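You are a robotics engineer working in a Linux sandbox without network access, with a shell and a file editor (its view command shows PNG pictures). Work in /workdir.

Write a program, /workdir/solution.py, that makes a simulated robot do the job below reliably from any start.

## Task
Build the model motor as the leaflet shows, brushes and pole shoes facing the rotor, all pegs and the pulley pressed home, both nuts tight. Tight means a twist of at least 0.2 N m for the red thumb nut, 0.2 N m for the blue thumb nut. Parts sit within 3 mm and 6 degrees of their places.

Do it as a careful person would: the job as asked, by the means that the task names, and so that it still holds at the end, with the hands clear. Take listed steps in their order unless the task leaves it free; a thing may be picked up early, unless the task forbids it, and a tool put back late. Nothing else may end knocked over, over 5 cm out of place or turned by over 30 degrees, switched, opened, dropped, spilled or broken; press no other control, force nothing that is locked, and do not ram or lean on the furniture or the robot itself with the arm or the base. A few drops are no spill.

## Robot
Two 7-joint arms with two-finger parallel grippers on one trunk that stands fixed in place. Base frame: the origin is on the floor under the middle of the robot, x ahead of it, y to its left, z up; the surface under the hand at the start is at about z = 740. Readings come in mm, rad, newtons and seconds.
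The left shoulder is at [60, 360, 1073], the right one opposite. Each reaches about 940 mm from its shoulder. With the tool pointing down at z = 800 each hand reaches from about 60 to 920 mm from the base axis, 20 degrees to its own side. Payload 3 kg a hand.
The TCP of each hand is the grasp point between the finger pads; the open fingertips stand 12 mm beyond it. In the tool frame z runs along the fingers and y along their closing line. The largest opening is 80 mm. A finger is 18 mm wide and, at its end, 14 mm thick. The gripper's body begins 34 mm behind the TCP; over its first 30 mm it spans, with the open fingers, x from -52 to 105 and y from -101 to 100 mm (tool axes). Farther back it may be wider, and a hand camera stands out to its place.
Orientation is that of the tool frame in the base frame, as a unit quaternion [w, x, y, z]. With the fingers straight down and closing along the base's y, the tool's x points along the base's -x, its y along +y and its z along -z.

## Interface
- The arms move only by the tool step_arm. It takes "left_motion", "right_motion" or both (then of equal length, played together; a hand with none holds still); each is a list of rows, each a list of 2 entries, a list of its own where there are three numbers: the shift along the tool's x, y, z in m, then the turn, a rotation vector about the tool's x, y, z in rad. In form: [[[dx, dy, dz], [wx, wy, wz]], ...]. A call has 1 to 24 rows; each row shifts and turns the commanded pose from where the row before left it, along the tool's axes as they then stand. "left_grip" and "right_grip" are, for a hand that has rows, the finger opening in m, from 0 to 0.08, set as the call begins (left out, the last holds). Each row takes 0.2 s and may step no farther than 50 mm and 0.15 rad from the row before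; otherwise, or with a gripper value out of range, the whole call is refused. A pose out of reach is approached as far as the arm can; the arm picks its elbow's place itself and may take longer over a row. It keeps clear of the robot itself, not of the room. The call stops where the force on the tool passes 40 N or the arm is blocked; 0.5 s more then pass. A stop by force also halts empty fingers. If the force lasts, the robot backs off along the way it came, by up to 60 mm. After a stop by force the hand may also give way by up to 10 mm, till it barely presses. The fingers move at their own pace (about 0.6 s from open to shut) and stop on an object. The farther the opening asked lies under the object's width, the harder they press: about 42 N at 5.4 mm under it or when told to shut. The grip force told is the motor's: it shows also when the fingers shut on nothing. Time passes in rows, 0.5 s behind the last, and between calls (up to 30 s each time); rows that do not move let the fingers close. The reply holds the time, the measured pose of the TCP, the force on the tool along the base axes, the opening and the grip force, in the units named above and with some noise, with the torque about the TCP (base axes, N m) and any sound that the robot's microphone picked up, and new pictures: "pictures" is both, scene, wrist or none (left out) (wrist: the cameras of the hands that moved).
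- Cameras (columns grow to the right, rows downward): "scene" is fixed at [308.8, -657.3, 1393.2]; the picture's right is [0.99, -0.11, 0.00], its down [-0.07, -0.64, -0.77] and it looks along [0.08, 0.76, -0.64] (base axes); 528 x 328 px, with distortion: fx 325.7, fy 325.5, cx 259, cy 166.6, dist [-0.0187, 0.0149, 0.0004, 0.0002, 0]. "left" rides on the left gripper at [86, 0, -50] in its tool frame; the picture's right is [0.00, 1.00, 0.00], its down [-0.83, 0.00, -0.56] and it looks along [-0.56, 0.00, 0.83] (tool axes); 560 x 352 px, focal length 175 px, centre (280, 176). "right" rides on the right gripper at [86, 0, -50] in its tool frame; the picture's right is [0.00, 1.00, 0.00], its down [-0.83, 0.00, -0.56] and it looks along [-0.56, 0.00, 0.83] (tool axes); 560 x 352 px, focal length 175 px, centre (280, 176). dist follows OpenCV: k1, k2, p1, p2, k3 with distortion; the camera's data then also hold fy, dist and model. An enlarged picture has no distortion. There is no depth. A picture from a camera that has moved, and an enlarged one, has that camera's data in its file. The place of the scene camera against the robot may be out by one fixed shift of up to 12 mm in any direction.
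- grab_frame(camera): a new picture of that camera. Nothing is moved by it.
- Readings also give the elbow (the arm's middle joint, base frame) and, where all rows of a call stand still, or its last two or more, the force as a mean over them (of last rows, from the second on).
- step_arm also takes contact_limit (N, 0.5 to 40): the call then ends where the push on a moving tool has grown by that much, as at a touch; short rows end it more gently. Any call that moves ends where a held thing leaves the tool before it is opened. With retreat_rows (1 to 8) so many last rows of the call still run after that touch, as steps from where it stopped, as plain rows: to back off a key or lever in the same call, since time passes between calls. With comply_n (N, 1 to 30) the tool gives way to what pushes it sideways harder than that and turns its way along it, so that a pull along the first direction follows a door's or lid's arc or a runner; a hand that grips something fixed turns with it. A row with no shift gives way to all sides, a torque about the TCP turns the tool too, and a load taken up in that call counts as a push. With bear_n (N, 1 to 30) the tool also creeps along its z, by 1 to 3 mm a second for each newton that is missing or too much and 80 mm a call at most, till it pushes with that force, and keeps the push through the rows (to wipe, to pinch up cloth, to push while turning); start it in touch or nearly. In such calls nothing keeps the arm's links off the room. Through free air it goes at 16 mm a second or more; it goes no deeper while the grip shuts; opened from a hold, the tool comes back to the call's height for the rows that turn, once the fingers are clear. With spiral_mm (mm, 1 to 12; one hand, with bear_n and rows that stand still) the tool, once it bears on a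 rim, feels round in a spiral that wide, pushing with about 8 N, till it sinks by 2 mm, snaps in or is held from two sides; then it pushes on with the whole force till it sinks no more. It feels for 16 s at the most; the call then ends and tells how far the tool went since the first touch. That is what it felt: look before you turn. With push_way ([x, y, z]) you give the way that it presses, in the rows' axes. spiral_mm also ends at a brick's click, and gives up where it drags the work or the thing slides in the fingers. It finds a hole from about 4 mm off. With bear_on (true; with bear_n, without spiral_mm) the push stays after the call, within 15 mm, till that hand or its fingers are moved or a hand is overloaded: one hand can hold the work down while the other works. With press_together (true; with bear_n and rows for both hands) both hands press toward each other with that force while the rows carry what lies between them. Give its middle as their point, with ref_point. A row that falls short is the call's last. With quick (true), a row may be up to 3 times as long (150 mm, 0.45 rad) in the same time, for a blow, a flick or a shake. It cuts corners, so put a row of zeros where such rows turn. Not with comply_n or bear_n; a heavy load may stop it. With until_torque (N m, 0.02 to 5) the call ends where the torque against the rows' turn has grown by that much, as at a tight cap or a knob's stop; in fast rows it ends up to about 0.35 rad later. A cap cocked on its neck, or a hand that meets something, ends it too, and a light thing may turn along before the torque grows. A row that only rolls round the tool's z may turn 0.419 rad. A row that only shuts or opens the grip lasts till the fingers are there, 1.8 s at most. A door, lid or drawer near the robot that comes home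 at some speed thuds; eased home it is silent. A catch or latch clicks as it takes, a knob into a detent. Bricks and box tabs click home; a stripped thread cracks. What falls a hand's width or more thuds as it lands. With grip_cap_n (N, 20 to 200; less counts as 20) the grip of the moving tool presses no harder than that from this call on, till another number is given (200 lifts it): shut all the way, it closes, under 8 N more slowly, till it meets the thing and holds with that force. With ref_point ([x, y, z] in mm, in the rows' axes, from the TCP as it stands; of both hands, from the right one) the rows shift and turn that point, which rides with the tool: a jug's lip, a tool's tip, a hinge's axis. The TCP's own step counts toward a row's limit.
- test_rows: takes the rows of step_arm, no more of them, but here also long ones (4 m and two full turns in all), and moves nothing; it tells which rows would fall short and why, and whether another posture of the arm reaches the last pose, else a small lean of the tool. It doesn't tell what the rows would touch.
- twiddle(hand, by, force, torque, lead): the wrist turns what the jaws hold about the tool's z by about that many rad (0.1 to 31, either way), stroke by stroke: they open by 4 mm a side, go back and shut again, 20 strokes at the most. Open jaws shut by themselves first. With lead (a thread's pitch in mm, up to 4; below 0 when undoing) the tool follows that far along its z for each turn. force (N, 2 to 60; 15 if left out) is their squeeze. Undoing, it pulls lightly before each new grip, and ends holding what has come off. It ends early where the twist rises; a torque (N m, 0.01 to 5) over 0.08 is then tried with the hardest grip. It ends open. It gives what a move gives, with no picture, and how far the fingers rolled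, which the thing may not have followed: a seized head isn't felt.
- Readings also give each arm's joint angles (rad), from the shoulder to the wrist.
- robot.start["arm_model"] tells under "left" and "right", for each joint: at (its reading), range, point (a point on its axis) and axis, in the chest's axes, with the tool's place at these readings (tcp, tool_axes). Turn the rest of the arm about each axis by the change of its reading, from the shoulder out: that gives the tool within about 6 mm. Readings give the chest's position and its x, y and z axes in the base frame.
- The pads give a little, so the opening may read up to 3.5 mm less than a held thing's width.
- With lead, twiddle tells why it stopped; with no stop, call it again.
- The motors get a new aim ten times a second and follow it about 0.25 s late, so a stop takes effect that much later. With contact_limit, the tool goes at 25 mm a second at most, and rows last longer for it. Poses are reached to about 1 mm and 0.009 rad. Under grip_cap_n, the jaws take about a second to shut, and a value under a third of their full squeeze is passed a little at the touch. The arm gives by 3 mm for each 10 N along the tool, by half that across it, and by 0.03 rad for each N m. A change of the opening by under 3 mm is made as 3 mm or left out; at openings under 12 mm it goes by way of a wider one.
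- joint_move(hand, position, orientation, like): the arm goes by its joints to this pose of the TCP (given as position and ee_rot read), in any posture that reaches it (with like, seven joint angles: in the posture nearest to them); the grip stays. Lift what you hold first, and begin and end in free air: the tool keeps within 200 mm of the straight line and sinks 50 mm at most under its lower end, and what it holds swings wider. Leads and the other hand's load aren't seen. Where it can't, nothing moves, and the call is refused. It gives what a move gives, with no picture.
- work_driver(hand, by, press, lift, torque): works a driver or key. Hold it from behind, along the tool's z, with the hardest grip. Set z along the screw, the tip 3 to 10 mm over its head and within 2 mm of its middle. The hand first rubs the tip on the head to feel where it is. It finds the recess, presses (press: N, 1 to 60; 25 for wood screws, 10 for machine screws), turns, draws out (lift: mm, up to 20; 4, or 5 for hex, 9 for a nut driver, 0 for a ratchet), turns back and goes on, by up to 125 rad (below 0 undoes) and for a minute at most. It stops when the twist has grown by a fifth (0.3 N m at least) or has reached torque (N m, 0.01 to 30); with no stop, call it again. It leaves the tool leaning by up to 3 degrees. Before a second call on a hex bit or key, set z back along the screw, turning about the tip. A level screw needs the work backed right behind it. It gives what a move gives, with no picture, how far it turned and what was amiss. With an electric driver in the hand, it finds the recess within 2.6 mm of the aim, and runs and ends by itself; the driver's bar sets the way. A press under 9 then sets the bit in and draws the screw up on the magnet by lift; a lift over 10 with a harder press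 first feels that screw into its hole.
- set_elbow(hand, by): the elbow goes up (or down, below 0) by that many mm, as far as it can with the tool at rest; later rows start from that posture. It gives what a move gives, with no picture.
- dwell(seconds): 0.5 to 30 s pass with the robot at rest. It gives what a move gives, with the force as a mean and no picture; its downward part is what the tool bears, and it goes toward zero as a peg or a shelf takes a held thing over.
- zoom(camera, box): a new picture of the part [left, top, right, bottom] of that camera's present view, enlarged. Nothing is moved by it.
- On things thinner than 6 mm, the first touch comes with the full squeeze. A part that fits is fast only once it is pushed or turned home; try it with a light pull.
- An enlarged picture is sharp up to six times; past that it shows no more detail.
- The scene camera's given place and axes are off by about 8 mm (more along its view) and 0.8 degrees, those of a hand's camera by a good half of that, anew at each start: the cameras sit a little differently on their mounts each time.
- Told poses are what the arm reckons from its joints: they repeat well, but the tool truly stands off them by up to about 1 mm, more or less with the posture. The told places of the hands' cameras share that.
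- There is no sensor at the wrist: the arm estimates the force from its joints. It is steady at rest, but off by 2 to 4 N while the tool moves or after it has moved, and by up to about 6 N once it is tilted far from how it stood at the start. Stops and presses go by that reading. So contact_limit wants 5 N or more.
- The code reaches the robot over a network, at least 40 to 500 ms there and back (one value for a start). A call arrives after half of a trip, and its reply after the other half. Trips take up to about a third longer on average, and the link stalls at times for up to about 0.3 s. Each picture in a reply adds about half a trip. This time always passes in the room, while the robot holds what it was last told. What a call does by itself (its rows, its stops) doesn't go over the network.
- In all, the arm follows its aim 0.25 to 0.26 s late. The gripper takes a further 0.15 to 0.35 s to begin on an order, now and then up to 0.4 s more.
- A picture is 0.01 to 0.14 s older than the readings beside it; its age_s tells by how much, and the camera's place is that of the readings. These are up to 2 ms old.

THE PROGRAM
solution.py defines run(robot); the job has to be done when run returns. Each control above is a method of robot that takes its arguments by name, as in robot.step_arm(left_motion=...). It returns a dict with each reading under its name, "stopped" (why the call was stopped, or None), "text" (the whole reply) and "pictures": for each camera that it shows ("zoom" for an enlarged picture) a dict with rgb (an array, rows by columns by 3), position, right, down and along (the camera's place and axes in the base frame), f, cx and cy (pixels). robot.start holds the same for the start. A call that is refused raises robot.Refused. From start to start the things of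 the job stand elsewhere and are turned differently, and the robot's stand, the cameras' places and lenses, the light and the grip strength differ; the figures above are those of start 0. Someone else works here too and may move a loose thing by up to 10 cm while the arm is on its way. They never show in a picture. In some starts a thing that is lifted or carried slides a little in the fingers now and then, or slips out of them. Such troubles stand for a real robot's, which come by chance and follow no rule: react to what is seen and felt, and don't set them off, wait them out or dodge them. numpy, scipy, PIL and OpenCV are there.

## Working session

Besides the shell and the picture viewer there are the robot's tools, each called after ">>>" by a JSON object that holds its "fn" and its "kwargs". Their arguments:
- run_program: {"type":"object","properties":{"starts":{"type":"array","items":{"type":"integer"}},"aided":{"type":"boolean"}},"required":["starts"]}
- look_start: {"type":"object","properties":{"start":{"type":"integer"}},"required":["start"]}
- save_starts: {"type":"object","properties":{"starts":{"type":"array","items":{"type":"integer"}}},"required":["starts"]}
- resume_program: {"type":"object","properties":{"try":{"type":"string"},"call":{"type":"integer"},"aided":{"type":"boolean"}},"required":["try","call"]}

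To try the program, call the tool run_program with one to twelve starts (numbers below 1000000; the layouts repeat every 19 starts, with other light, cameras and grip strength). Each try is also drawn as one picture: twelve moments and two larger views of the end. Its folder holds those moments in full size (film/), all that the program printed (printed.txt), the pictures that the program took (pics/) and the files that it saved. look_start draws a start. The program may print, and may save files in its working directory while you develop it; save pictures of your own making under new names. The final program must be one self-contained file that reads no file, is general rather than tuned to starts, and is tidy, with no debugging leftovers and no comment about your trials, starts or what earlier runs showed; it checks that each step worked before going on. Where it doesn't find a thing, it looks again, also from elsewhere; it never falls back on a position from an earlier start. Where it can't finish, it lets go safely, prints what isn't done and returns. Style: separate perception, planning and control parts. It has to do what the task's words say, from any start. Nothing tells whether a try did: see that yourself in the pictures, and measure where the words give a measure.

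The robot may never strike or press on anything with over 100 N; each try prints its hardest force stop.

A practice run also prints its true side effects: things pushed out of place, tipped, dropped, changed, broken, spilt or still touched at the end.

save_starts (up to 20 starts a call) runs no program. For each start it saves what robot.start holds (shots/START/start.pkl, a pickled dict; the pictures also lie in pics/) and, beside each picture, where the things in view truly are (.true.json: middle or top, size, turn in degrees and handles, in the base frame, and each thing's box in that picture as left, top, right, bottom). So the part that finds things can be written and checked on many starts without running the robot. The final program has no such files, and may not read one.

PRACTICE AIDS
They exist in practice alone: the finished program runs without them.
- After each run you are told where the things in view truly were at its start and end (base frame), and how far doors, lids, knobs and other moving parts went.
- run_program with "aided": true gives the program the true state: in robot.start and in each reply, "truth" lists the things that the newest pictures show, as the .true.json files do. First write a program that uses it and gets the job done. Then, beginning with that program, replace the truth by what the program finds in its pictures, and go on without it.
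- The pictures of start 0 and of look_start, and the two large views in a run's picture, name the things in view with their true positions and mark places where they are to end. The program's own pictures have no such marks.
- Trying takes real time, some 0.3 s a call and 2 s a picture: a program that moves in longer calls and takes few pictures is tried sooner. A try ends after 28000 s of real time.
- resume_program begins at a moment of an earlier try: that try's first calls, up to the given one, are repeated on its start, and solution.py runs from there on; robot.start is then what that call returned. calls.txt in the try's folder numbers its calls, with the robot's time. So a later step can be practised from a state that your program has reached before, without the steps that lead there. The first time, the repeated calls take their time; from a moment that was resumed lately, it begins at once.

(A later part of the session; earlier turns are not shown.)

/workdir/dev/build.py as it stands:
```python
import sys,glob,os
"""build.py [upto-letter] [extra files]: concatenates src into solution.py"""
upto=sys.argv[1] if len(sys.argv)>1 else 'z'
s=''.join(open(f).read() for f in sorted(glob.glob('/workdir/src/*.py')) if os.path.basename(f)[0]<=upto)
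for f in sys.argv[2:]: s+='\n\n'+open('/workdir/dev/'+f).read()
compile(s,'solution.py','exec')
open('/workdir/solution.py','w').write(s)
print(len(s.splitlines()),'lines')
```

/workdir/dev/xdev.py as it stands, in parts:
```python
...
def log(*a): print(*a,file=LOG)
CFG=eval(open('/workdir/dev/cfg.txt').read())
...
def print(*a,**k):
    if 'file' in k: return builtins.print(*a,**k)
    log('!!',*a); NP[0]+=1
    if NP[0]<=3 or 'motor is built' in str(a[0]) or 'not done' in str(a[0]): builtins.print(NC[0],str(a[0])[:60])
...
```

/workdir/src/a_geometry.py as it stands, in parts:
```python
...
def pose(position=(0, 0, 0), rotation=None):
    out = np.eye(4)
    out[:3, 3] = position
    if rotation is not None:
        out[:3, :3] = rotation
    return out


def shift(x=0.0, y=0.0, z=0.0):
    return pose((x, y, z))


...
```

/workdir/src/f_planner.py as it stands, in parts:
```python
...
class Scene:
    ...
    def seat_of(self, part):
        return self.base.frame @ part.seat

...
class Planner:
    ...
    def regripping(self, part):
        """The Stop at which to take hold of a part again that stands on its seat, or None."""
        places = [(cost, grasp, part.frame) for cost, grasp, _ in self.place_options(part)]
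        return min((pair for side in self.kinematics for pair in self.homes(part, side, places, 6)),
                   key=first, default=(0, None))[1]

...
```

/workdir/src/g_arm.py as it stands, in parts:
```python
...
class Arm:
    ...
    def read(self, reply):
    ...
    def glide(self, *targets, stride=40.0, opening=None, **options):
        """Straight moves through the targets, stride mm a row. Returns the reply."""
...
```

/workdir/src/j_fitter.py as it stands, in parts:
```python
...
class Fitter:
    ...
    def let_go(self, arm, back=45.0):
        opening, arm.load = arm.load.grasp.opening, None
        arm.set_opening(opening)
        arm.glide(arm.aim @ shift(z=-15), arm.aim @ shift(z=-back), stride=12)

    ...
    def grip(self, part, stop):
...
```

```bash
cd /workdir/runs/042_start14; grep -c REFUSED log.txt; sed -n '705,722p' calls.txt | cut -c1-150; ls; cd ../042_start16; W=170 /workdir/dev/lg 042_start16 'DROP red pole' | grep -v 'join\|  way' | head -70
```

```text
0
705 1073.6 s zoom
706 1076.4 s step_arm
707 1079.2 s step_arm
708 1080.5 s step_arm
709 1081.8 s step_arm
710 1082.7 s step_arm
711 1083.8 s step_arm
712 1084.7 s step_arm
713 1086.3 s step_arm
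714 1088.0 s step_arm
715 1089.2 s dwell
716 1089.4 s zoom
717 1089.8 s zoom
718 1093.6 s joint_move
719 1096.5 s joint_move
720 1100.2 s joint_move
721 1101.5 s step_arm
722 1102.7 s dwell
calls.txt
ck0.pkl
ck1.pkl
ck2.pkl
ck3.pkl
ck4.pkl
ck5.pkl
ck6.pkl
ck7.pkl
ck_end.pkl
ck_s.pkl
film
film.png
log.txt
none283.pkl
pics
printed.txt
solution.py
v0097_look.jpg
v0100_look.jpg
v0123_look.jpg
v0126_look.jpg
v0132_load.jpg
v0137_load.jpg
v0141_look.jpg
v0144_look.jpg
v0150_load.jpg
v0175_look.jpg
v0178_look.jpg
v0184_load.jpg
v0188_load.jpg
v0192_look.jpg
v0195_look.jpg
v0201_load.jpg
v0207_load.jpg
v0208_motor.jpg
v0211_load.jpg
v0212_motor.jpg
v0220_seat.jpg
v0226_look.jpg
v0229_look.jpg
v0235_load.jpg
v0240_load.jpg
v0241_motor.jpg
v0244_load.jpg
v0245_motor.jpg
v0253_seat.jpg
v0258_look.jpg
v0261_look.jpg
v0267_load.jpg
v0271_load.jpg
v0272_motor.jpg
v0275_load.jpg
v0276_motor.jpg
v0283_seat.jpg
v0289_look.jpg
v0292_look.jpg
v0298_load.jpg
v0306_look.jpg
v0312_look.jpg
v0315_look.jpg
v0321_load.jpg
v0325_load.jpg
v0329_look.jpg
v0332_look.jpg
v0338_load.jpg
v0365_look.jpg
v0368_look.jpg
v0374_load.jpg
v0379_load.jpg
v0383_look.jpg
v0386_look.jpg
v0392_load.jpg
v0398_load.jpg
v0401_load.jpg
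v0402_motor.jpg
v0405_load.jpg
v0406_motor.jpg
v0416_seat.jpg
v0421_look.jpg
v0424_look.jpg
v0430_load.jpg
v0434_load.jpg
v0437_load.jpg
v0441_look.jpg
v0444_look.jpg
v0450_load.jpg
v0454_load.jpg
v0455_motor.jpg
v0458_load.jpg
v0459_motor.jpg
v0467_seat.jpg
v0471_look.jpg
v0474_look.jpg
v0480_load.jpg
v0484_load.jpg
v0485_motor.jpg
v0490_motor.jpg
v0495_load.jpg
v0496_motor.jpg
v0508_seat.jpg
v0515_seat.jpg
v0520_seat.jpg
v0527_seat.jpg
v0531_seat.jpg
v0536_look.jpg
v0539_look.jpg
v0558_look.jpg
v0561_look.jpg
v0567_load.jpg
v0571_load.jpg
v0577_look.jpg
v0580_look.jpg
v0586_load.jpg
v0610_look.jpg
v0613_look.jpg
v0619_load.jpg
v0623_load.jpg
v0627_look.jpg
v0630_look.jpg
v0636_load.jpg
v0641_load.jpg
v0642_motor.jpg
v0645_load.jpg
v0646_motor.jpg
v0654_seat.jpg
v0659_look.jpg
v0662_look.jpg
v0668_load.jpg
v0672_load.jpg
v0677_look.jpg
v0680_look.jpg
v0686_load.jpg
v0695_load.jpg
v0700_load.jpg
v0701_motor.jpg
v0704_load.jpg
v0705_motor.jpg
v0717_seat.jpg
v0723_look.jpg
v0726_look.jpg
v0739_seat.jpg
v0744_look.jpg
v0747_look.jpg
v0760_seat.jpg
v0765_look.jpg
v0768_look.jpg
v0777_seat.jpg
v0782_look.jpg
v0785_look.jpg
v0794_seat.jpg
v0799_look.jpg
v0802_look.jpg
v0811_seat.jpg
!! DROP red pole shoe [ 571. -108.  931.] from seat [ -0.  -0. 125.]
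 757 1095.0 step l left_grip=0.028 [ 567.8 -107.9  961.3] F [ 0.2 -1.6 -0.7] w 27.9 
 758 1096.0 step l  [ 567.7 -107.8  960.9] F [ 0.1 -1.6 -0.7] w 27.9 
 759 1097.3 step l left_grip=0.0 [ 567.7 -107.8  960.9] F [ 0.1 -1.5 -0.6] w 0.0 
!! the red pole shoe has slipped out of the left hand
  onseat red pole shoe 0.68
  confirm red pole shoe [ 571. -109.  811.] [-0.2  0.1 -1.5][0.3 1.3 0.2]
  located red pole shoe (array([ 571., -109.,  810.]), array([-0.04, -0.03,  1.  ])) TRUE [{'centre': [572.0, -109.0, 811.0], 'tilt': 2}]
  regripping red pole shoe 0s l w15.8 tcp[ 0.  0. 76.] tilt0 str0.0 at[ 567. -107.  841.]
 785 1131.5 step l left_grip=0.024 [ 567.5 -107.1  925.8] F [-1.7 -0.4 -1.2] w 23.9 
  look 787 True sup 0.46/211 [ 0.2 -1.6  0.2][1.5 2.1 0.2]
 788 1134.2 step l  [ 570.2 -110.6  881.2] F [-0.4 -0.1 -2.7] w 23.9 
  look 790 True sup 0.65/217 [-0.3 -0.5  0.6][ 0.8 -0.1  0.4]
 791 1138.1 step l contact_limi=7.0 [ 568.7 -110.9  841.8] F [-0.4 -0.8  0. ] w 23.9 
 792 1139.3 step l left_grip=0.0 [ 568.7 -110.9  841.8] F [-0.4 -0.8  0. ] w 16.0 
 793 1141.5 step l  [ 569.4 -111.5  841.4] F [-3.9  3.7 19.6] w 16.0 
 794 1142.8 step l  [ 569.8 -111.5  841.4] F [-3.6  6.1 26.4] w 16.0 
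 795 1144.0 step l  [ 570.6 -111.3  841.3] F [-3.5  9.  33.1] w 16.0 
 796 1145.2 step l  [ 571.  -111.2  841.2] F [-3.2  2.4  2. ] w 16.0 row 1: the force on the tool passed its limit at 40 N
 797 1146.7 step l  [ 572.6 -110.8  837.3] F [ 1.6 -1.1 -0.5] w 16.0 row 4: the force on the tool passed its limit at 40 N
 798 1147.7 step l  [ 570.2 -110.7  837.6] F [ 3.1  0.4 -1.3] w 16.0 
 799 1149.4 step l left_grip=0.024 [ 570.2 -110.9  837.7] F [-1.1 -0.9 -0.5] w 23.9 
 800 1151.0 step l  [ 569.9 -112.9  880.2] F [-0.9 -1.8 -2.8] w 23.9 
  seat 803 proud=None sup 0.37 0.65 base [0.3 0.3 0.4][ 0.2 -0.  -0. ] felt [ 2.3  1.8 -0.2]
 804 1154.4 step l  [ 569.7 -112.8  910.3] F [ 0.  -2.  -2.4] w 23.9 
  seat 825 proud=None sup 0.60 0.67 base [-0.2  0.1 -0.6][ 0.2 -0.   0. ] felt [1.9 0.3 1.9]
  seat 829 proud=-1.14 sup 0.29 0.64 base [ 0.1 -0.2 -0.1][-0.   0.1 -0. ] felt [2.1 0.3 2.6]
  regripping red pole shoe 0s l w15.8 tcp[-0.  0. 76.] tilt0 str0.0 at[ 567. -107.  836.]
 833 1190.6 step l left_grip=0.024 [ 566.7 -107.1  921.1] F [-0.3  0.1 -0.7] w 23.9 
  look 835 False sup 0.14/202 [0. 0. 0.][0. 0. 0.]
!! the red pole shoe is not where it was seen
  onseat red pole shoe 0.64
  confirm red pole shoe [ 572. -109.  809.] [-0.1 -0.  -0.7][0.1 1.  0.1]
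  located red pole shoe (array([ 572., -109.,  809.]), array([-0.04, -0.03,  1.  ])) TRUE [{'centre': [572.0, -109.0, 810.0], 'tilt': 3}]
  regripping red pole shoe 0s l w15.8 tcp[ 0.  0. 76.] tilt0 str0.0 at[ 567. -107.  840.]
 861 1224.5 step l left_grip=0.024 [ 567.2 -107.1  924.9] F [ 0.9 -1.1 -0.7] w 23.9 
  look 863 False sup 0.17/208 [0. 0. 0.][0. 0. 0.]
!! the red pole shoe is not where it was seen
  onseat red pole shoe 0.64
  confirm red pole shoe [ 572. -109.  809.] [-0.3  0.2  0.1][0.2 0.7 0.2]
  located red pole shoe (array([ 571., -109.,  809.]), array([-0.04, -0.03,  1.  ])) TRUE [{'centre': [572.0, -109.0, 810.0], 'tilt': 3}]
  regripping red pole shoe 0s l w15.8 tcp[ 0.  0. 76.] tilt0 str0.0 at[ 567. -107.  840.]
 889 1259.1 step l left_grip=0.024 [ 567.5 -107.7  924.9] F [ 0.2 -2.  -1.5] w 23.9 
  look 891 True sup 0.30/210 [-0.1 -0.9  1.1][-0.4  1.8 -0.4]
 892 1261.7 step l  [ 569.8 -107.5  882.1] F [-1.4 -0.2 -2.6] w 23.9 
  look 894 True sup 0.69/217 [ 0.1 -1.5 -0.2][2.4 0.  0.9]
 895 1265.6 step l contact_limi=7.0 [ 568.3 -111.   841. ] F [-0.8 -2.2 -1.7] w 23.9 
 896 1266.8 step l left_grip=0.0 [ 568.3 -110.8  841. ] F [-1.  -2.1 -1.7] w 16.0 
 897 1269.0 step l  [ 568.6 -111.   841. ] F [-4.6  2.4 17.7] w 16.0 
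 898 1270.2 step l  [ 569.5 -111.1  841. ] F [-4.6  3.3 24.3] w 16.0 
 899 1271.5 step l  [ 570.4 -111.   840.7] F [-4.8  6.  31.5] w 16.0 
 900 1272.3 step l  [ 570.7 -111.   840.6] F [-6.2  7.4 35.3] w 16.0 
 901 1273.3 step l  [ 570.8 -111.1  840.6] F [-5.3  1.5  2.6] w 16.0 row 1: the force on the tool passed its limit at 43 N
 902 1274.1 step l  [ 570.7 -111.   840.6] F [ 1.4 -0.9  0.8] w 16.0 
 903 1275.4 step l left_grip=0.024 [ 568.9 -110.7  839.7] F [ 0.8 -0.6 -1.3] w 23.9 
 904 1277.0 step l  [ 570.3 -112.4  879.7] F [-1.1 -1.8 -2.9] w 23.9 
  seat 907 proud=None sup 0.42 0.66 base [0.1 0.3 1.2][ 0.2 -0.1 -0. ] felt [2.8 2.6 3.7]
 908 1280.4 step l  [ 570.6 -112.8  909.7] F [-1.  -0.3 -1.7] w 23.9 
  seat 929 proud=None sup 0.64 0.66 base [-0.  -0.3 -0.5][0.2 0.  0. ] felt [2.3 1.2 2.8]
  seat 933 proud=None sup 0.71 0.65 base [-0.   0.3  0.1][-0.  0.  0.] felt [2.3 1.7 3.3]
 934 1306.1 step r  [ 567.8 -127.6  942.8] F [-0.8  1.1 -1. ] w 44.1 
  seat 938 proud=7.55 sup 0.41 0.61 base [ 0.  -0.1  0.2][-0.  -0.  -0.1] felt [2.3 1.4 3.2]
  regripping red pole shoe 0s l w15.8 tcp[-0.  0. 76.] tilt0 str0.0 at[ 567. -107.  845.]
 942 1322.9 step l left_grip=0.024 [ 567.  -107.8  929.7] F [-0.7 -0.6 -1.2] w 23.9 
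  look 944 True sup 0.77/219 [ 1.9 -1.6 -2.1][ 1.9  1.  -0.1]
 945 1325.6 step l  [ 570.4 -110.9  883.3] F [ 0.3 -1.  -2. ] w 23.9 
  look 947 True sup 0.81/223 [-0.1 -0.8 -2.1][ 0.4  0.1 -0. ]
 948 1329.6 step l contact_limi=7.0 [ 569.6 -111.2  840.5] F [-0.3 -1.3 -1.3] w 23.9 
 949 1330.8 step l left_grip=0.0 [ 569.8 -111.2  840.5] F [-0.4 -1.2 -1.3] w 16.0 
 950 1332.8 step l  [ 570.1 -111.7  840.7] F [-5.8  4.5 17.3] w 16.0 
```

```bash
cd /workdir; cat > dev/h3.py <<'EOF'
# experiment: a wedged peg part
def tru(tag):
    job.mover.arms['left'].robot.grab_frame(camera='scene')
    log('  TRUE',tag,[(n,{k:v for k,v in t.items() if k in('centre','tilt','turn','yaw')}) for n,t in TRUTH.items() if KEY in n or 'base' in n])
def _build():
    for a in job.mover.arms.values(): a.aim=a.tool
    sc,ft=job.scene,job.fitter
    part=sc.parts[CFG['part']]
    part.frame=sc.seat_of(part)@pose(-3.5*part.way)
    tru('begin'); log([t for n,t in TRUTH.items() if KEY in n])
    stop=job.planner.regripping(part)
    arm=ft.grip(part,stop); tru('gripped')
    exec(open('/workdir/dev/'+CFG['exp']).read(),{**globals(),**locals()})
    if arm.load: ft.let_go(arm,40)
    tru('end')
    raise Halt
KEY=CFG['key']
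job.build=_build
job.wind_up=lambda:None
EOF
cat > dev/e1.py <<'EOF'
start=arm.aim
for up in (1.5,3,4.5,6,8,11):
    arm.glide(shift(z=up)@start,stride=1.5); log('   moment',arm.moment); tru(up)
EOF
echo "dict(attempts=6,resume='042_start14/ck7',call=717,hook='h3.py',part=7,key='green',exp='e1.py')" > dev/cfg.txt; python3 dev/build.py z xdev.py
```

```text
3103 lines
```

>>> {"fn": "resume_program", "kwargs": {"try": "042_start14", "call": 717, "aided": true}}

```text
start 14: the program ran to its end; ended at 1123 s after 29 calls; force stops 1, the hardest at 43 N; side effects: none; picture: runs/043_start14/film.png
truly, at the start (base frame, mm): motor rotor middle [374.0, -114.0, 770.0], turned -177.0 degrees; field coil middle [347.0, 199.0, 753.0], turned 11.0 degrees; field coil middle [637.0, -168.0, 753.0], turned 67.0 degrees; steel bridge middle [447.0, 209.0, 745.0], turned -88.0 degrees; black bearing post middle [607.0, 217.0, 747.0], turned 58.0 degrees; white bearing post middle [486.0, -218.0, 756.0], turned -90.0 degrees; black bearing cap middle [647.0, 60.0, 747.0], turned 45.0 degrees; white bearing cap middle [644.0, -66.0, 747.0], turned 135.0 degrees; orange pulley middle [551.0, -445.0, 762.0], turned 167.0 degrees; yellow brush holder middle [350.0, 325.0, 747.0], turned 71.0 degrees; green brush holder middle [381.0, -268.0, 747.0], turned 98.0 degrees; red pole shoe middle [589.0, 326.0, 755.0], turned -65.0 degrees; blue pole shoe middle [612.0, -240.0, 753.0], turned 32.0 degrees; red thumb nut middle [347.0, 28.0, 747.0], turned 95.0 degrees; blue thumb nut middle [303.0, -118.0, 747.0], turned 11.0 degrees; motor base middle [500.0, -100.0, 751.0], turned -90.0 degrees
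truly, at the end (base frame, mm): motor rotor middle [500.0, -97.0, 798.0], turned 180.0 degrees; field coil middle [346.0, 200.0, 753.0], turned 11.0 degrees; field coil middle [637.0, -168.0, 753.0], turned 67.0 degrees; steel bridge middle [447.0, 209.0, 745.0], turned -88.0 degrees; black bearing post middle [500.0, -24.0, 776.0], turned 90.0 degrees; white bearing post middle [500.0, -156.0, 775.0], turned -90.0 degrees; black bearing cap middle [500.0, -24.0, 807.0], turned 90.0 degrees; white bearing cap middle [500.0, -156.0, 806.0], turned 90.0 degrees; orange pulley middle [500.0, -179.0, 798.0], turned 179.0 degrees; yellow brush holder middle [472.0, -60.0, 779.0], turned -90.0 degrees; green brush holder middle [528.0, -60.0, 791.0], turned -90.0 degrees; red pole shoe middle [589.0, 326.0, 755.0], turned -65.0 degrees; blue pole shoe middle [612.0, -240.0, 753.0], turned 32.0 degrees; red thumb nut middle [347.0, 28.0, 747.0], turned 95.0 degrees; blue thumb nut middle [303.0, -118.0, 747.0], turned 11.0 degrees; motor base middle [500.0, -98.0, 751.0], turned -90.0 degrees
746 not done: green brush holder, red pole shoe, blue pole shoe,
```

```bash
cd /workdir; cut -c1-330 runs/043_start14/log.txt; ls runs/043_start14/*.jpg
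```

```text
  TRUE begin [('green brush holder', {'centre': [529.0, -60.0, 784.0], 'yaw': -90.0, 'tilt': 3}), ('motor base', {'centre': [500.0, -98.0, 751.0], 'yaw': -90.0, 'tilt': 0})]
[{'name': 'green brush holder', 'centre': [529.0, -60.0, 784.0], 'size': [14.0, 36.0, 62.0], 'yaw': -90.0, 'tilt': 3, 'foot_top_z': [752.0, 815.0]}]
  regripping green brush holder 1s r w13.5 tcp[ 0. -2. 32.] tilt15 str0.0 at[535. -60. 797.]
 720 1094.7 join l  [627.1 332.3 950.8] F [-1.6  1.1 -0.6] w 21.7 
 721 1096.8 join l  [ 448.8  640.4 1010.1] F [-0.5  0.2  0. ] w 21.7 
 722 1100.6 join r  [556.7 -59.5 879.5] F [ 0.7 -0.4  2.3] w 34.2 
 723 1101.9 step r right_grip=0.022 [556.5 -59.6 879.1] F [-0.1  0.   1.8] w 22.0 
  look 725 True sup 0.86/91 [0.3 0.2 0.2][ 0.3  2.3 -0.1]
 726 1104.8 step r  [547.2 -60.1 835.3] F [0.3 0.  0.2] w 22.0 
  look 728 True sup 0.84/93 [ 0.6 -0.3  0.8][0.1 0.3 0.6]
 729 1109.0 step r contact_limi=7.0 [536.1 -60.1 798.3] F [ 0.6 -0.9  1.1] w 22.0 
 730 1110.3 step r right_grip=0.0 [536.1 -60.  798.2] F [ 0.6 -0.9  1.3] w 14.1 
  TRUE gripped [('green brush holder', {'centre': [529.0, -60.0, 784.0], 'yaw': -90.0, 'tilt': 3}), ('motor base', {'centre': [500.0, -98.0, 751.0], 'yaw': -90.0, 'tilt': 0})]
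 732 1111.8 step r  [536.1 -60.  798.3] F [ 1.  -0.7 -1.9] w 14.1 
   moment [ 0.25 -0.08  0.26]
  TRUE 1.5 [('green brush holder', {'centre': [529.0, -60.0, 784.0], 'yaw': -90.0, 'tilt': 3}), ('motor base', {'centre': [500.0, -98.0, 751.0], 'yaw': -90.0, 'tilt': 0})]
 734 1113.2 step r  [536.1 -60.1 799.2] F [ 0.8 -1.3 -3.3] w 14.1 
   moment [ 0.26 -0.09  0.18]
  TRUE 3 [('green brush holder', {'centre': [529.0, -60.0, 785.0], 'yaw': -90.0, 'tilt': 3}), ('motor base', {'centre': [500.0, -98.0, 751.0], 'yaw': -90.0, 'tilt': 0})]
 736 1114.7 step r  [536.2 -60.1 800.8] F [ 1.1 -0.5 -4.3] w 14.1 
   moment [ 0.15 -0.1   0.13]
  TRUE 4.5 [('green brush holder', {'centre': [529.0, -60.0, 786.0], 'yaw': -90.0, 'tilt': 3}), ('motor base', {'centre': [500.0, -98.0, 751.0], 'yaw': -90.0, 'tilt': 0})]
 738 1116.1 step r  [536.2 -60.4 802.2] F [ 1.  -0.1 -3. ] w 14.1 
   moment [ 0.12 -0.05  0.11]
  TRUE 6 [('green brush holder', {'centre': [529.0, -60.0, 788.0], 'yaw': -90.0, 'tilt': 2}), ('motor base', {'centre': [500.0, -98.0, 751.0], 'yaw': -90.0, 'tilt': 0})]
 740 1117.6 step r  [536.1 -60.2 806.2] F [ 0.7 -1.5  0.8] w 14.1 
   moment [ 0.15 -0.06  0.09]
  TRUE 8 [('green brush holder', {'centre': [529.0, -60.0, 791.0], 'yaw': -89.0, 'tilt': 3}), ('motor base', {'centre': [500.0, -98.0, 751.0], 'yaw': -90.0, 'tilt': 0})]
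 742 1119.2 step r  [536.1 -60.  808.6] F [0.4 0.4 0.7] w 14.1 
   moment [-0.04 -0.07  0.04]
  TRUE 11 [('green brush holder', {'centre': [529.0, -60.0, 794.0], 'yaw': -89.0, 'tilt': 3}), ('motor base', {'centre': [500.0, -98.0, 751.0], 'yaw': -90.0, 'tilt': 0})]
 744 1120.9 step r right_grip=0.022 [536.1 -59.9 808.5] F [0.3 0.2 1.1] w 22.0 
 745 1122.6 step r  [548.4 -60.1 847.1] F [ 0.3 -0.1  1.1] w 22.0 
  TRUE end [('green brush holder', {'centre': [528.0, -60.0, 791.0], 'yaw': -90.0, 'tilt': 1}), ('motor base', {'centre': [500.0, -98.0, 751.0], 'yaw': -90.0, 'tilt': 0})]
!! not done: green brush holder, red pole shoe, blue pole shoe, first coil, second coil, bridge, red nut, blue nut
== end 746 2.55859631
runs/043_start14/v0725_look.jpg
runs/043_start14/v0728_look.jpg
```

```bash
cd /workdir; sed -i 's/part.frame=sc.seat_of(part)@pose(-3.5\*part.way)/part.mounted=False; part.frame=sc.seat_of(part)@pose(-CFG.get("out",3.5)*part.way)/; s/^    tru(.begin.).*/    tru("begin")/' dev/h3.py
cat > dev/e1.py <<'EOF'
start=arm.aim
for up in (1.5,3,4.5,6,8,11,14,0):
    arm.glide(shift(z=up)@start,stride=1.5); tru(up)
EOF
echo "dict(attempts=6,resume='042_start14/ck7',call=717,hook='h3.py',part=4,out=0,key='white bearing cap',exp='e1.py')" > dev/cfg.txt; python3 dev/build.py z xdev.py
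```

```text
3103 lines
```

>>> {"fn": "resume_program", "kwargs": {"try": "042_start14", "call": 717, "aided": true}}

```text
start 14: the program ran to its end; ended at 1123 s after 31 calls; force stops 0; side effects: none; picture: runs/044_start14/film.png
truly, at the start (base frame, mm): motor rotor middle [374.0, -114.0, 770.0], turned -177.0 degrees; field coil middle [347.0, 199.0, 753.0], turned 11.0 degrees; field coil middle [637.0, -168.0, 753.0], turned 67.0 degrees; steel bridge middle [447.0, 209.0, 745.0], turned -88.0 degrees; black bearing post middle [607.0, 217.0, 747.0], turned 58.0 degrees; white bearing post middle [486.0, -218.0, 756.0], turned -90.0 degrees; black bearing cap middle [647.0, 60.0, 747.0], turned 45.0 degrees; white bearing cap middle [644.0, -66.0, 747.0], turned 135.0 degrees; orange pulley middle [551.0, -445.0, 762.0], turned 167.0 degrees; yellow brush holder middle [350.0, 325.0, 747.0], turned 71.0 degrees; green brush holder middle [381.0, -268.0, 747.0], turned 98.0 degrees; red pole shoe middle [589.0, 326.0, 755.0], turned -65.0 degrees; blue pole shoe middle [612.0, -240.0, 753.0], turned 32.0 degrees; red thumb nut middle [347.0, 28.0, 747.0], turned 95.0 degrees; blue thumb nut middle [303.0, -118.0, 747.0], turned 11.0 degrees; motor base middle [500.0, -100.0, 751.0], turned -90.0 degrees
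truly, at the end (base frame, mm): motor rotor middle [500.0, -97.0, 798.0], turned -180.0 degrees; field coil middle [346.0, 200.0, 753.0], turned 11.0 degrees; field coil middle [637.0, -168.0, 753.0], turned 67.0 degrees; steel bridge middle [447.0, 209.0, 745.0], turned -88.0 degrees; black bearing post middle [500.0, -25.0, 776.0], turned 90.0 degrees; white bearing post middle [500.0, -157.0, 776.0], turned -90.0 degrees; black bearing cap middle [500.0, -25.0, 807.0], turned 90.0 degrees; white bearing cap middle [500.0, -156.0, 806.0], turned 90.0 degrees; orange pulley middle [500.0, -180.0, 798.0], turned -178.0 degrees; yellow brush holder middle [472.0, -61.0, 779.0], turned -90.0 degrees; green brush holder middle [529.0, -61.0, 784.0], turned -90.0 degrees; red pole shoe middle [589.0, 326.0, 755.0], turned -65.0 degrees; blue pole shoe middle [612.0, -240.0, 753.0], turned 32.0 degrees; red thumb nut middle [347.0, 28.0, 747.0], turned 95.0 degrees; blue thumb nut middle [303.0, -118.0, 747.0], turned 11.0 degrees; motor base middle [500.0, -99.0, 751.0], turned -90.0 degrees
748 not done: white cap, green brush holder, red pole shoe, blue
```

```bash
cd /workdir; cut -c1-230 runs/044_start14/log.txt | sed "s/'centre': //g; s/'yaw'.[^,]*,//g" | tail -24
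```

```text
 727 1104.2 step l contact_limi=7.0 [ 500.2 -155.9  815. ] F [-0.7  0.9  0.5] w 55.9 
 728 1106.0 step l left_grip=0.0 [ 500.3 -156.   815.2] F [-0.6  0.8  0.1] w 47.1 
  TRUE gripped [('white bearing cap', {[500.0, -156.0, 806.0],  'tilt': 0}), ('motor base', {[500.0, -98.0, 751.0],  'tilt': 0})]
 730 1107.4 step l  [ 500.3 -156.   815.2] F [-0.2  0.2 -2.2] w 47.1 
  TRUE 1.5 [('white bearing cap', {[500.0, -156.0, 806.0],  'tilt': 0}), ('motor base', {[500.0, -98.0, 751.0],  'tilt': 0})]
 732 1108.8 step l  [ 500.3 -156.   815.2] F [-0.3  0.3 -5.2] w 47.1 
  TRUE 3 [('white bearing cap', {[500.0, -156.0, 806.0],  'tilt': 0}), ('motor base', {[500.0, -98.0, 751.0],  'tilt': 0})]
 734 1110.3 step l  [ 500.3 -156.   815.2] F [ -0.1  -0.2 -10.6] w 47.1 
  TRUE 4.5 [('white bearing cap', {[500.0, -156.0, 806.0],  'tilt': 0}), ('motor base', {[500.0, -98.0, 751.0],  'tilt': 0})]
 736 1111.7 step l  [ 500.3 -155.6  816.6] F [ -1.2   1.  -12.2] w 47.1 
  TRUE 6 [('white bearing cap', {[500.0, -156.0, 807.0],  'tilt': 0}), ('motor base', {[500.0, -98.0, 752.0],  'tilt': 1})]
 738 1113.2 step l  [ 500.4 -155.2  818.3] F [ -1.6   1.1 -12.7] w 47.1 
  TRUE 8 [('white bearing cap', {[500.0, -156.0, 809.0],  'tilt': 0}), ('motor base', {[500.0, -98.0, 753.0],  'tilt': 1})]
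 740 1114.8 step l  [ 500.2 -154.8  820.8] F [  0.    1.7 -13.2] w 47.1 
  TRUE 11 [('white bearing cap', {[500.0, -155.0, 811.0],  'tilt': 0}), ('motor base', {[500.0, -98.0, 754.0],  'tilt': 2})]
 742 1116.4 step l  [ 500.6 -154.6  822.9] F [ -1.    5.  -13.7] w 47.1 
  TRUE 14 [('white bearing cap', {[500.0, -155.0, 814.0],  'tilt': 0}), ('motor base', {[500.0, -98.0, 755.0],  'tilt': 3})]
 744 1119.5 step l  [ 500.1 -156.   815.6] F [-2.5  2.5 -1.5] w 47.1 
  TRUE 0 [('white bearing cap', {[500.0, -156.0, 806.0],  'tilt': 0}), ('motor base', {[500.0, -99.0, 751.0],  'tilt': 0})]
 746 1121.1 step l left_grip=0.056 [ 500.1 -156.   814.4] F [-0.3  0.3 -0.1] w 56.2 
 747 1122.8 step l  [ 499.8 -153.4  854.4] F [-1.5  1.6 -0.4] w 56.2 
  TRUE end [('white bearing cap', {[500.0, -156.0, 806.0],  'tilt': 0}), ('motor base', {[500.0, -99.0, 751.0],  'tilt': 0})]
!! not done: white cap, green brush holder, red pole shoe, blue pole shoe, first coil, second coil, bridge, red nut, blue nut
== end 748 1.90874418
```

```bash
cd /workdir/runs; python3 - <<'EOF'
import glob,re,numpy as np,collections
S=collections.defaultdict(list); low=[]
for f in sorted(glob.glob('03[6-9]_*/log.txt')+glob.glob('04[0-2]_*/log.txt')):
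    part='';ctx=''
    for l in open(f):
        m=re.match(r'  (picking|laying|handover|regripping|placing|dragging) (.*?) \d+s',l)
        if m: ctx,part=m[1],m[2]
        m=re.match(r'  (look|load|seat) (\d+) (\S+) sup ([\d.]+)',l)
        if m:
            k=m[1]+('_'+ctx if m[1]=='look' else ''); s=float(m[4]); S[k].append(s)
            if m[1] in('look','load') and m[3]!='False' and s<.48: low.append((f[:-8],m[1],m[2],ctx,part,s))
for k,v in S.items(): print(k,len(v),np.percentile(v,[.5,1,2,5,10,25,50]).round(2))
print(len(low)); 
c=collections.Counter((l[1],l[3],l[4].split()[-1]) for l in low); print(c.most_common(40))
print([l for l in low if l[3]=='laying'])
EOF
grep -h 'does not go in' 03[6-9]_*/log.txt 04[0-2]_*/log.txt | sort | uniq -c; grep -c regripping 039_*/log.txt 040_*/log.txt | grep -v ':0'
```

```text
seat 703 [0.32 0.34 0.41 0.5  0.56 0.65 0.73]
look_regripping 51 [0.15 0.15 0.16 0.24 0.39 0.55 0.73]
look_ 34 [0.57 0.57 0.58 0.6  0.62 0.66 0.71]
load 2365 [0.54 0.57 0.61 0.66 0.69 0.74 0.79]
look_laying 94 [0.09 0.1  0.11 0.12 0.27 0.65 0.79]
look_picking 1414 [0.03 0.06 0.32 0.56 0.65 0.75 0.82]
look_handover 616 [0.59 0.6  0.62 0.68 0.7  0.75 0.8 ]
look_dragging 66 [0.04 0.05 0.06 0.4  0.7  0.8  0.85]
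look_placing 7 [0.04 0.04 0.04 0.05 0.06 0.31 0.66]
39
      6 !! the first coil does not go in
      1 !! the white cap does not go in
039_start57/log.txt:1
039_start59/log.txt:3
039_start61/log.txt:2
040_start68/log.txt:1Traceback (most recent call last):
  File "<stdin>", line 14, in <module>
    self.update(iterable, **kwds)
    ~~~~~~~~~~~^^^^^^^^^^^^^^^^^^
    _count_elements(self, iterable)
    ~~~~~~~~~~~~~~~^^^^^^^^^^^^^^^^
  File "<stdin>", line 14, in <genexpr>
IndexError: list index out of range
```

```bash
cd /workdir/runs; python3 - <<'EOF'
import glob,re,numpy as np,collections
low=[]
for f in sorted(glob.glob('03[6-9]_*/log.txt')+glob.glob('04[0-2]_*/log.txt')):
    part='?';ctx=''
    for l in open(f):
        m=re.match(r'  (picking|laying|handover|regripping|placing|dragging) (.*?) \d+s',l)
        if m: ctx,part=m[1],m[2]
        m=re.match(r'  (look|load|seat) (\d+) (\S+) sup ([\d.]+)',l)
        if m:
            s=float(m[4])
            if m[1] in('look','load') and m[3]!='False' and s<.52: low.append((f[:-8].replace('_start','/'),m[1],m[2],ctx[:5],part,s))
for l in low: print(*l)
EOF
```

```text
039/52 look 146 picki white post 0.32
039/52 look 149 picki white post 0.3
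039/54 look 302 picki black cap 0.46
039/55 load 195 hando white post 0.46
039/55 load 203 placi white post 0.47
039/59 load 121 dragg yellow brush holder 0.34
039/59 look 251 picki rotor 0.48
039/59 load 710 placi blue pole shoe 0.48
039/60 load 107  ? 0.49
040/66 look 323 picki white cap 0.45
040/68 look 218 picki rotor 0.51
040/70 look 180 dragg white post 0.31
041/0 look 293 picki rotor 0.46
041/0 look 321 picki rotor 0.49
041/1 look 201 picki rotor 0.45
041/1 look 204 picki rotor 0.49
041/2 load 121 dragg yellow brush holder 0.45
041/2 look 588 layin yellow brush holder 0.45
041/2 look 595 picki yellow brush holder 0.37
041/2 look 598 picki yellow brush holder 0.35
041/3 load 107  ? 0.47
041/3 look 436 picki white cap 0.33
041/3 look 439 picki white cap 0.36
041/4 look 283 picki black cap 0.32
041/4 look 304 picki black cap 0.4
041/5 look 199 picki rotor 0.51
041/5 look 934 picki red nut 0.43
041/5 look 952 layin red nut 0.49
041/5 look 974 picki red nut 0.47
041/5 look 977 picki red nut 0.31
041/5 look 1060 regri red nut 0.48
041/5 look 1063 regri red nut 0.46
041/5 look 1157 regri red nut 0.45
042/16 look 787 regri red pole shoe 0.46
042/16 look 891 regri red pole shoe 0.3
042/17 look 294 layin white post 0.5
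042/17 load 1444 picki blue nut 0.46
042/25 look 486 layin white cap 0.31
042/25 look 492 picki white cap 0.32
042/25 look 495 picki white cap 0.34
042/29 load 551 picki white cap 0.5
042/29 look 559 layin white cap 0.45
042/29 look 565 picki white cap 0.35
042/29 look 568 picki white cap 0.33
042/29 look 615 regri white cap 0.45
042/29 look 618 regri white cap 0.39
042/29 look 637 regri white cap 0.43
042/34 load 399 hando white cap 0.47
042/34 look 967 layin second coil 0.35
042/37 look 270 picki rotor 0.51
042/37 look 549 layin yellow brush holder 0.43
```

```bash
cd /workdir/dev; cat > tl2.py <<'EOF'
import cv2, numpy as np, sys
ims=[cv2.resize(cv2.imread(f'/workdir/runs/{n}'),(466,293),interpolation=cv2.INTER_AREA) for n in sys.argv[1:]]
while len(ims)%3: ims.append(np.zeros_like(ims[0]))
cv2.imwrite('/workdir/tmp/a.png', np.vstack([np.hstack(ims[i:i+3]) for i in range(0,len(ims),3)]))
EOF
python3 tl2.py 039_start52/v0149_look.jpg 041_start3/v0439_look.jpg 041_start4/v0304_look.jpg 042_start25/v0495_look.jpg 040_start70/v0180_look.jpg 041_start2/v0598_look.jpg 040_start66/v0323_look.jpg 039_start54/v0302_look.jpg 041_start1/v0201_look.jpg
```

```text
(no output)
```

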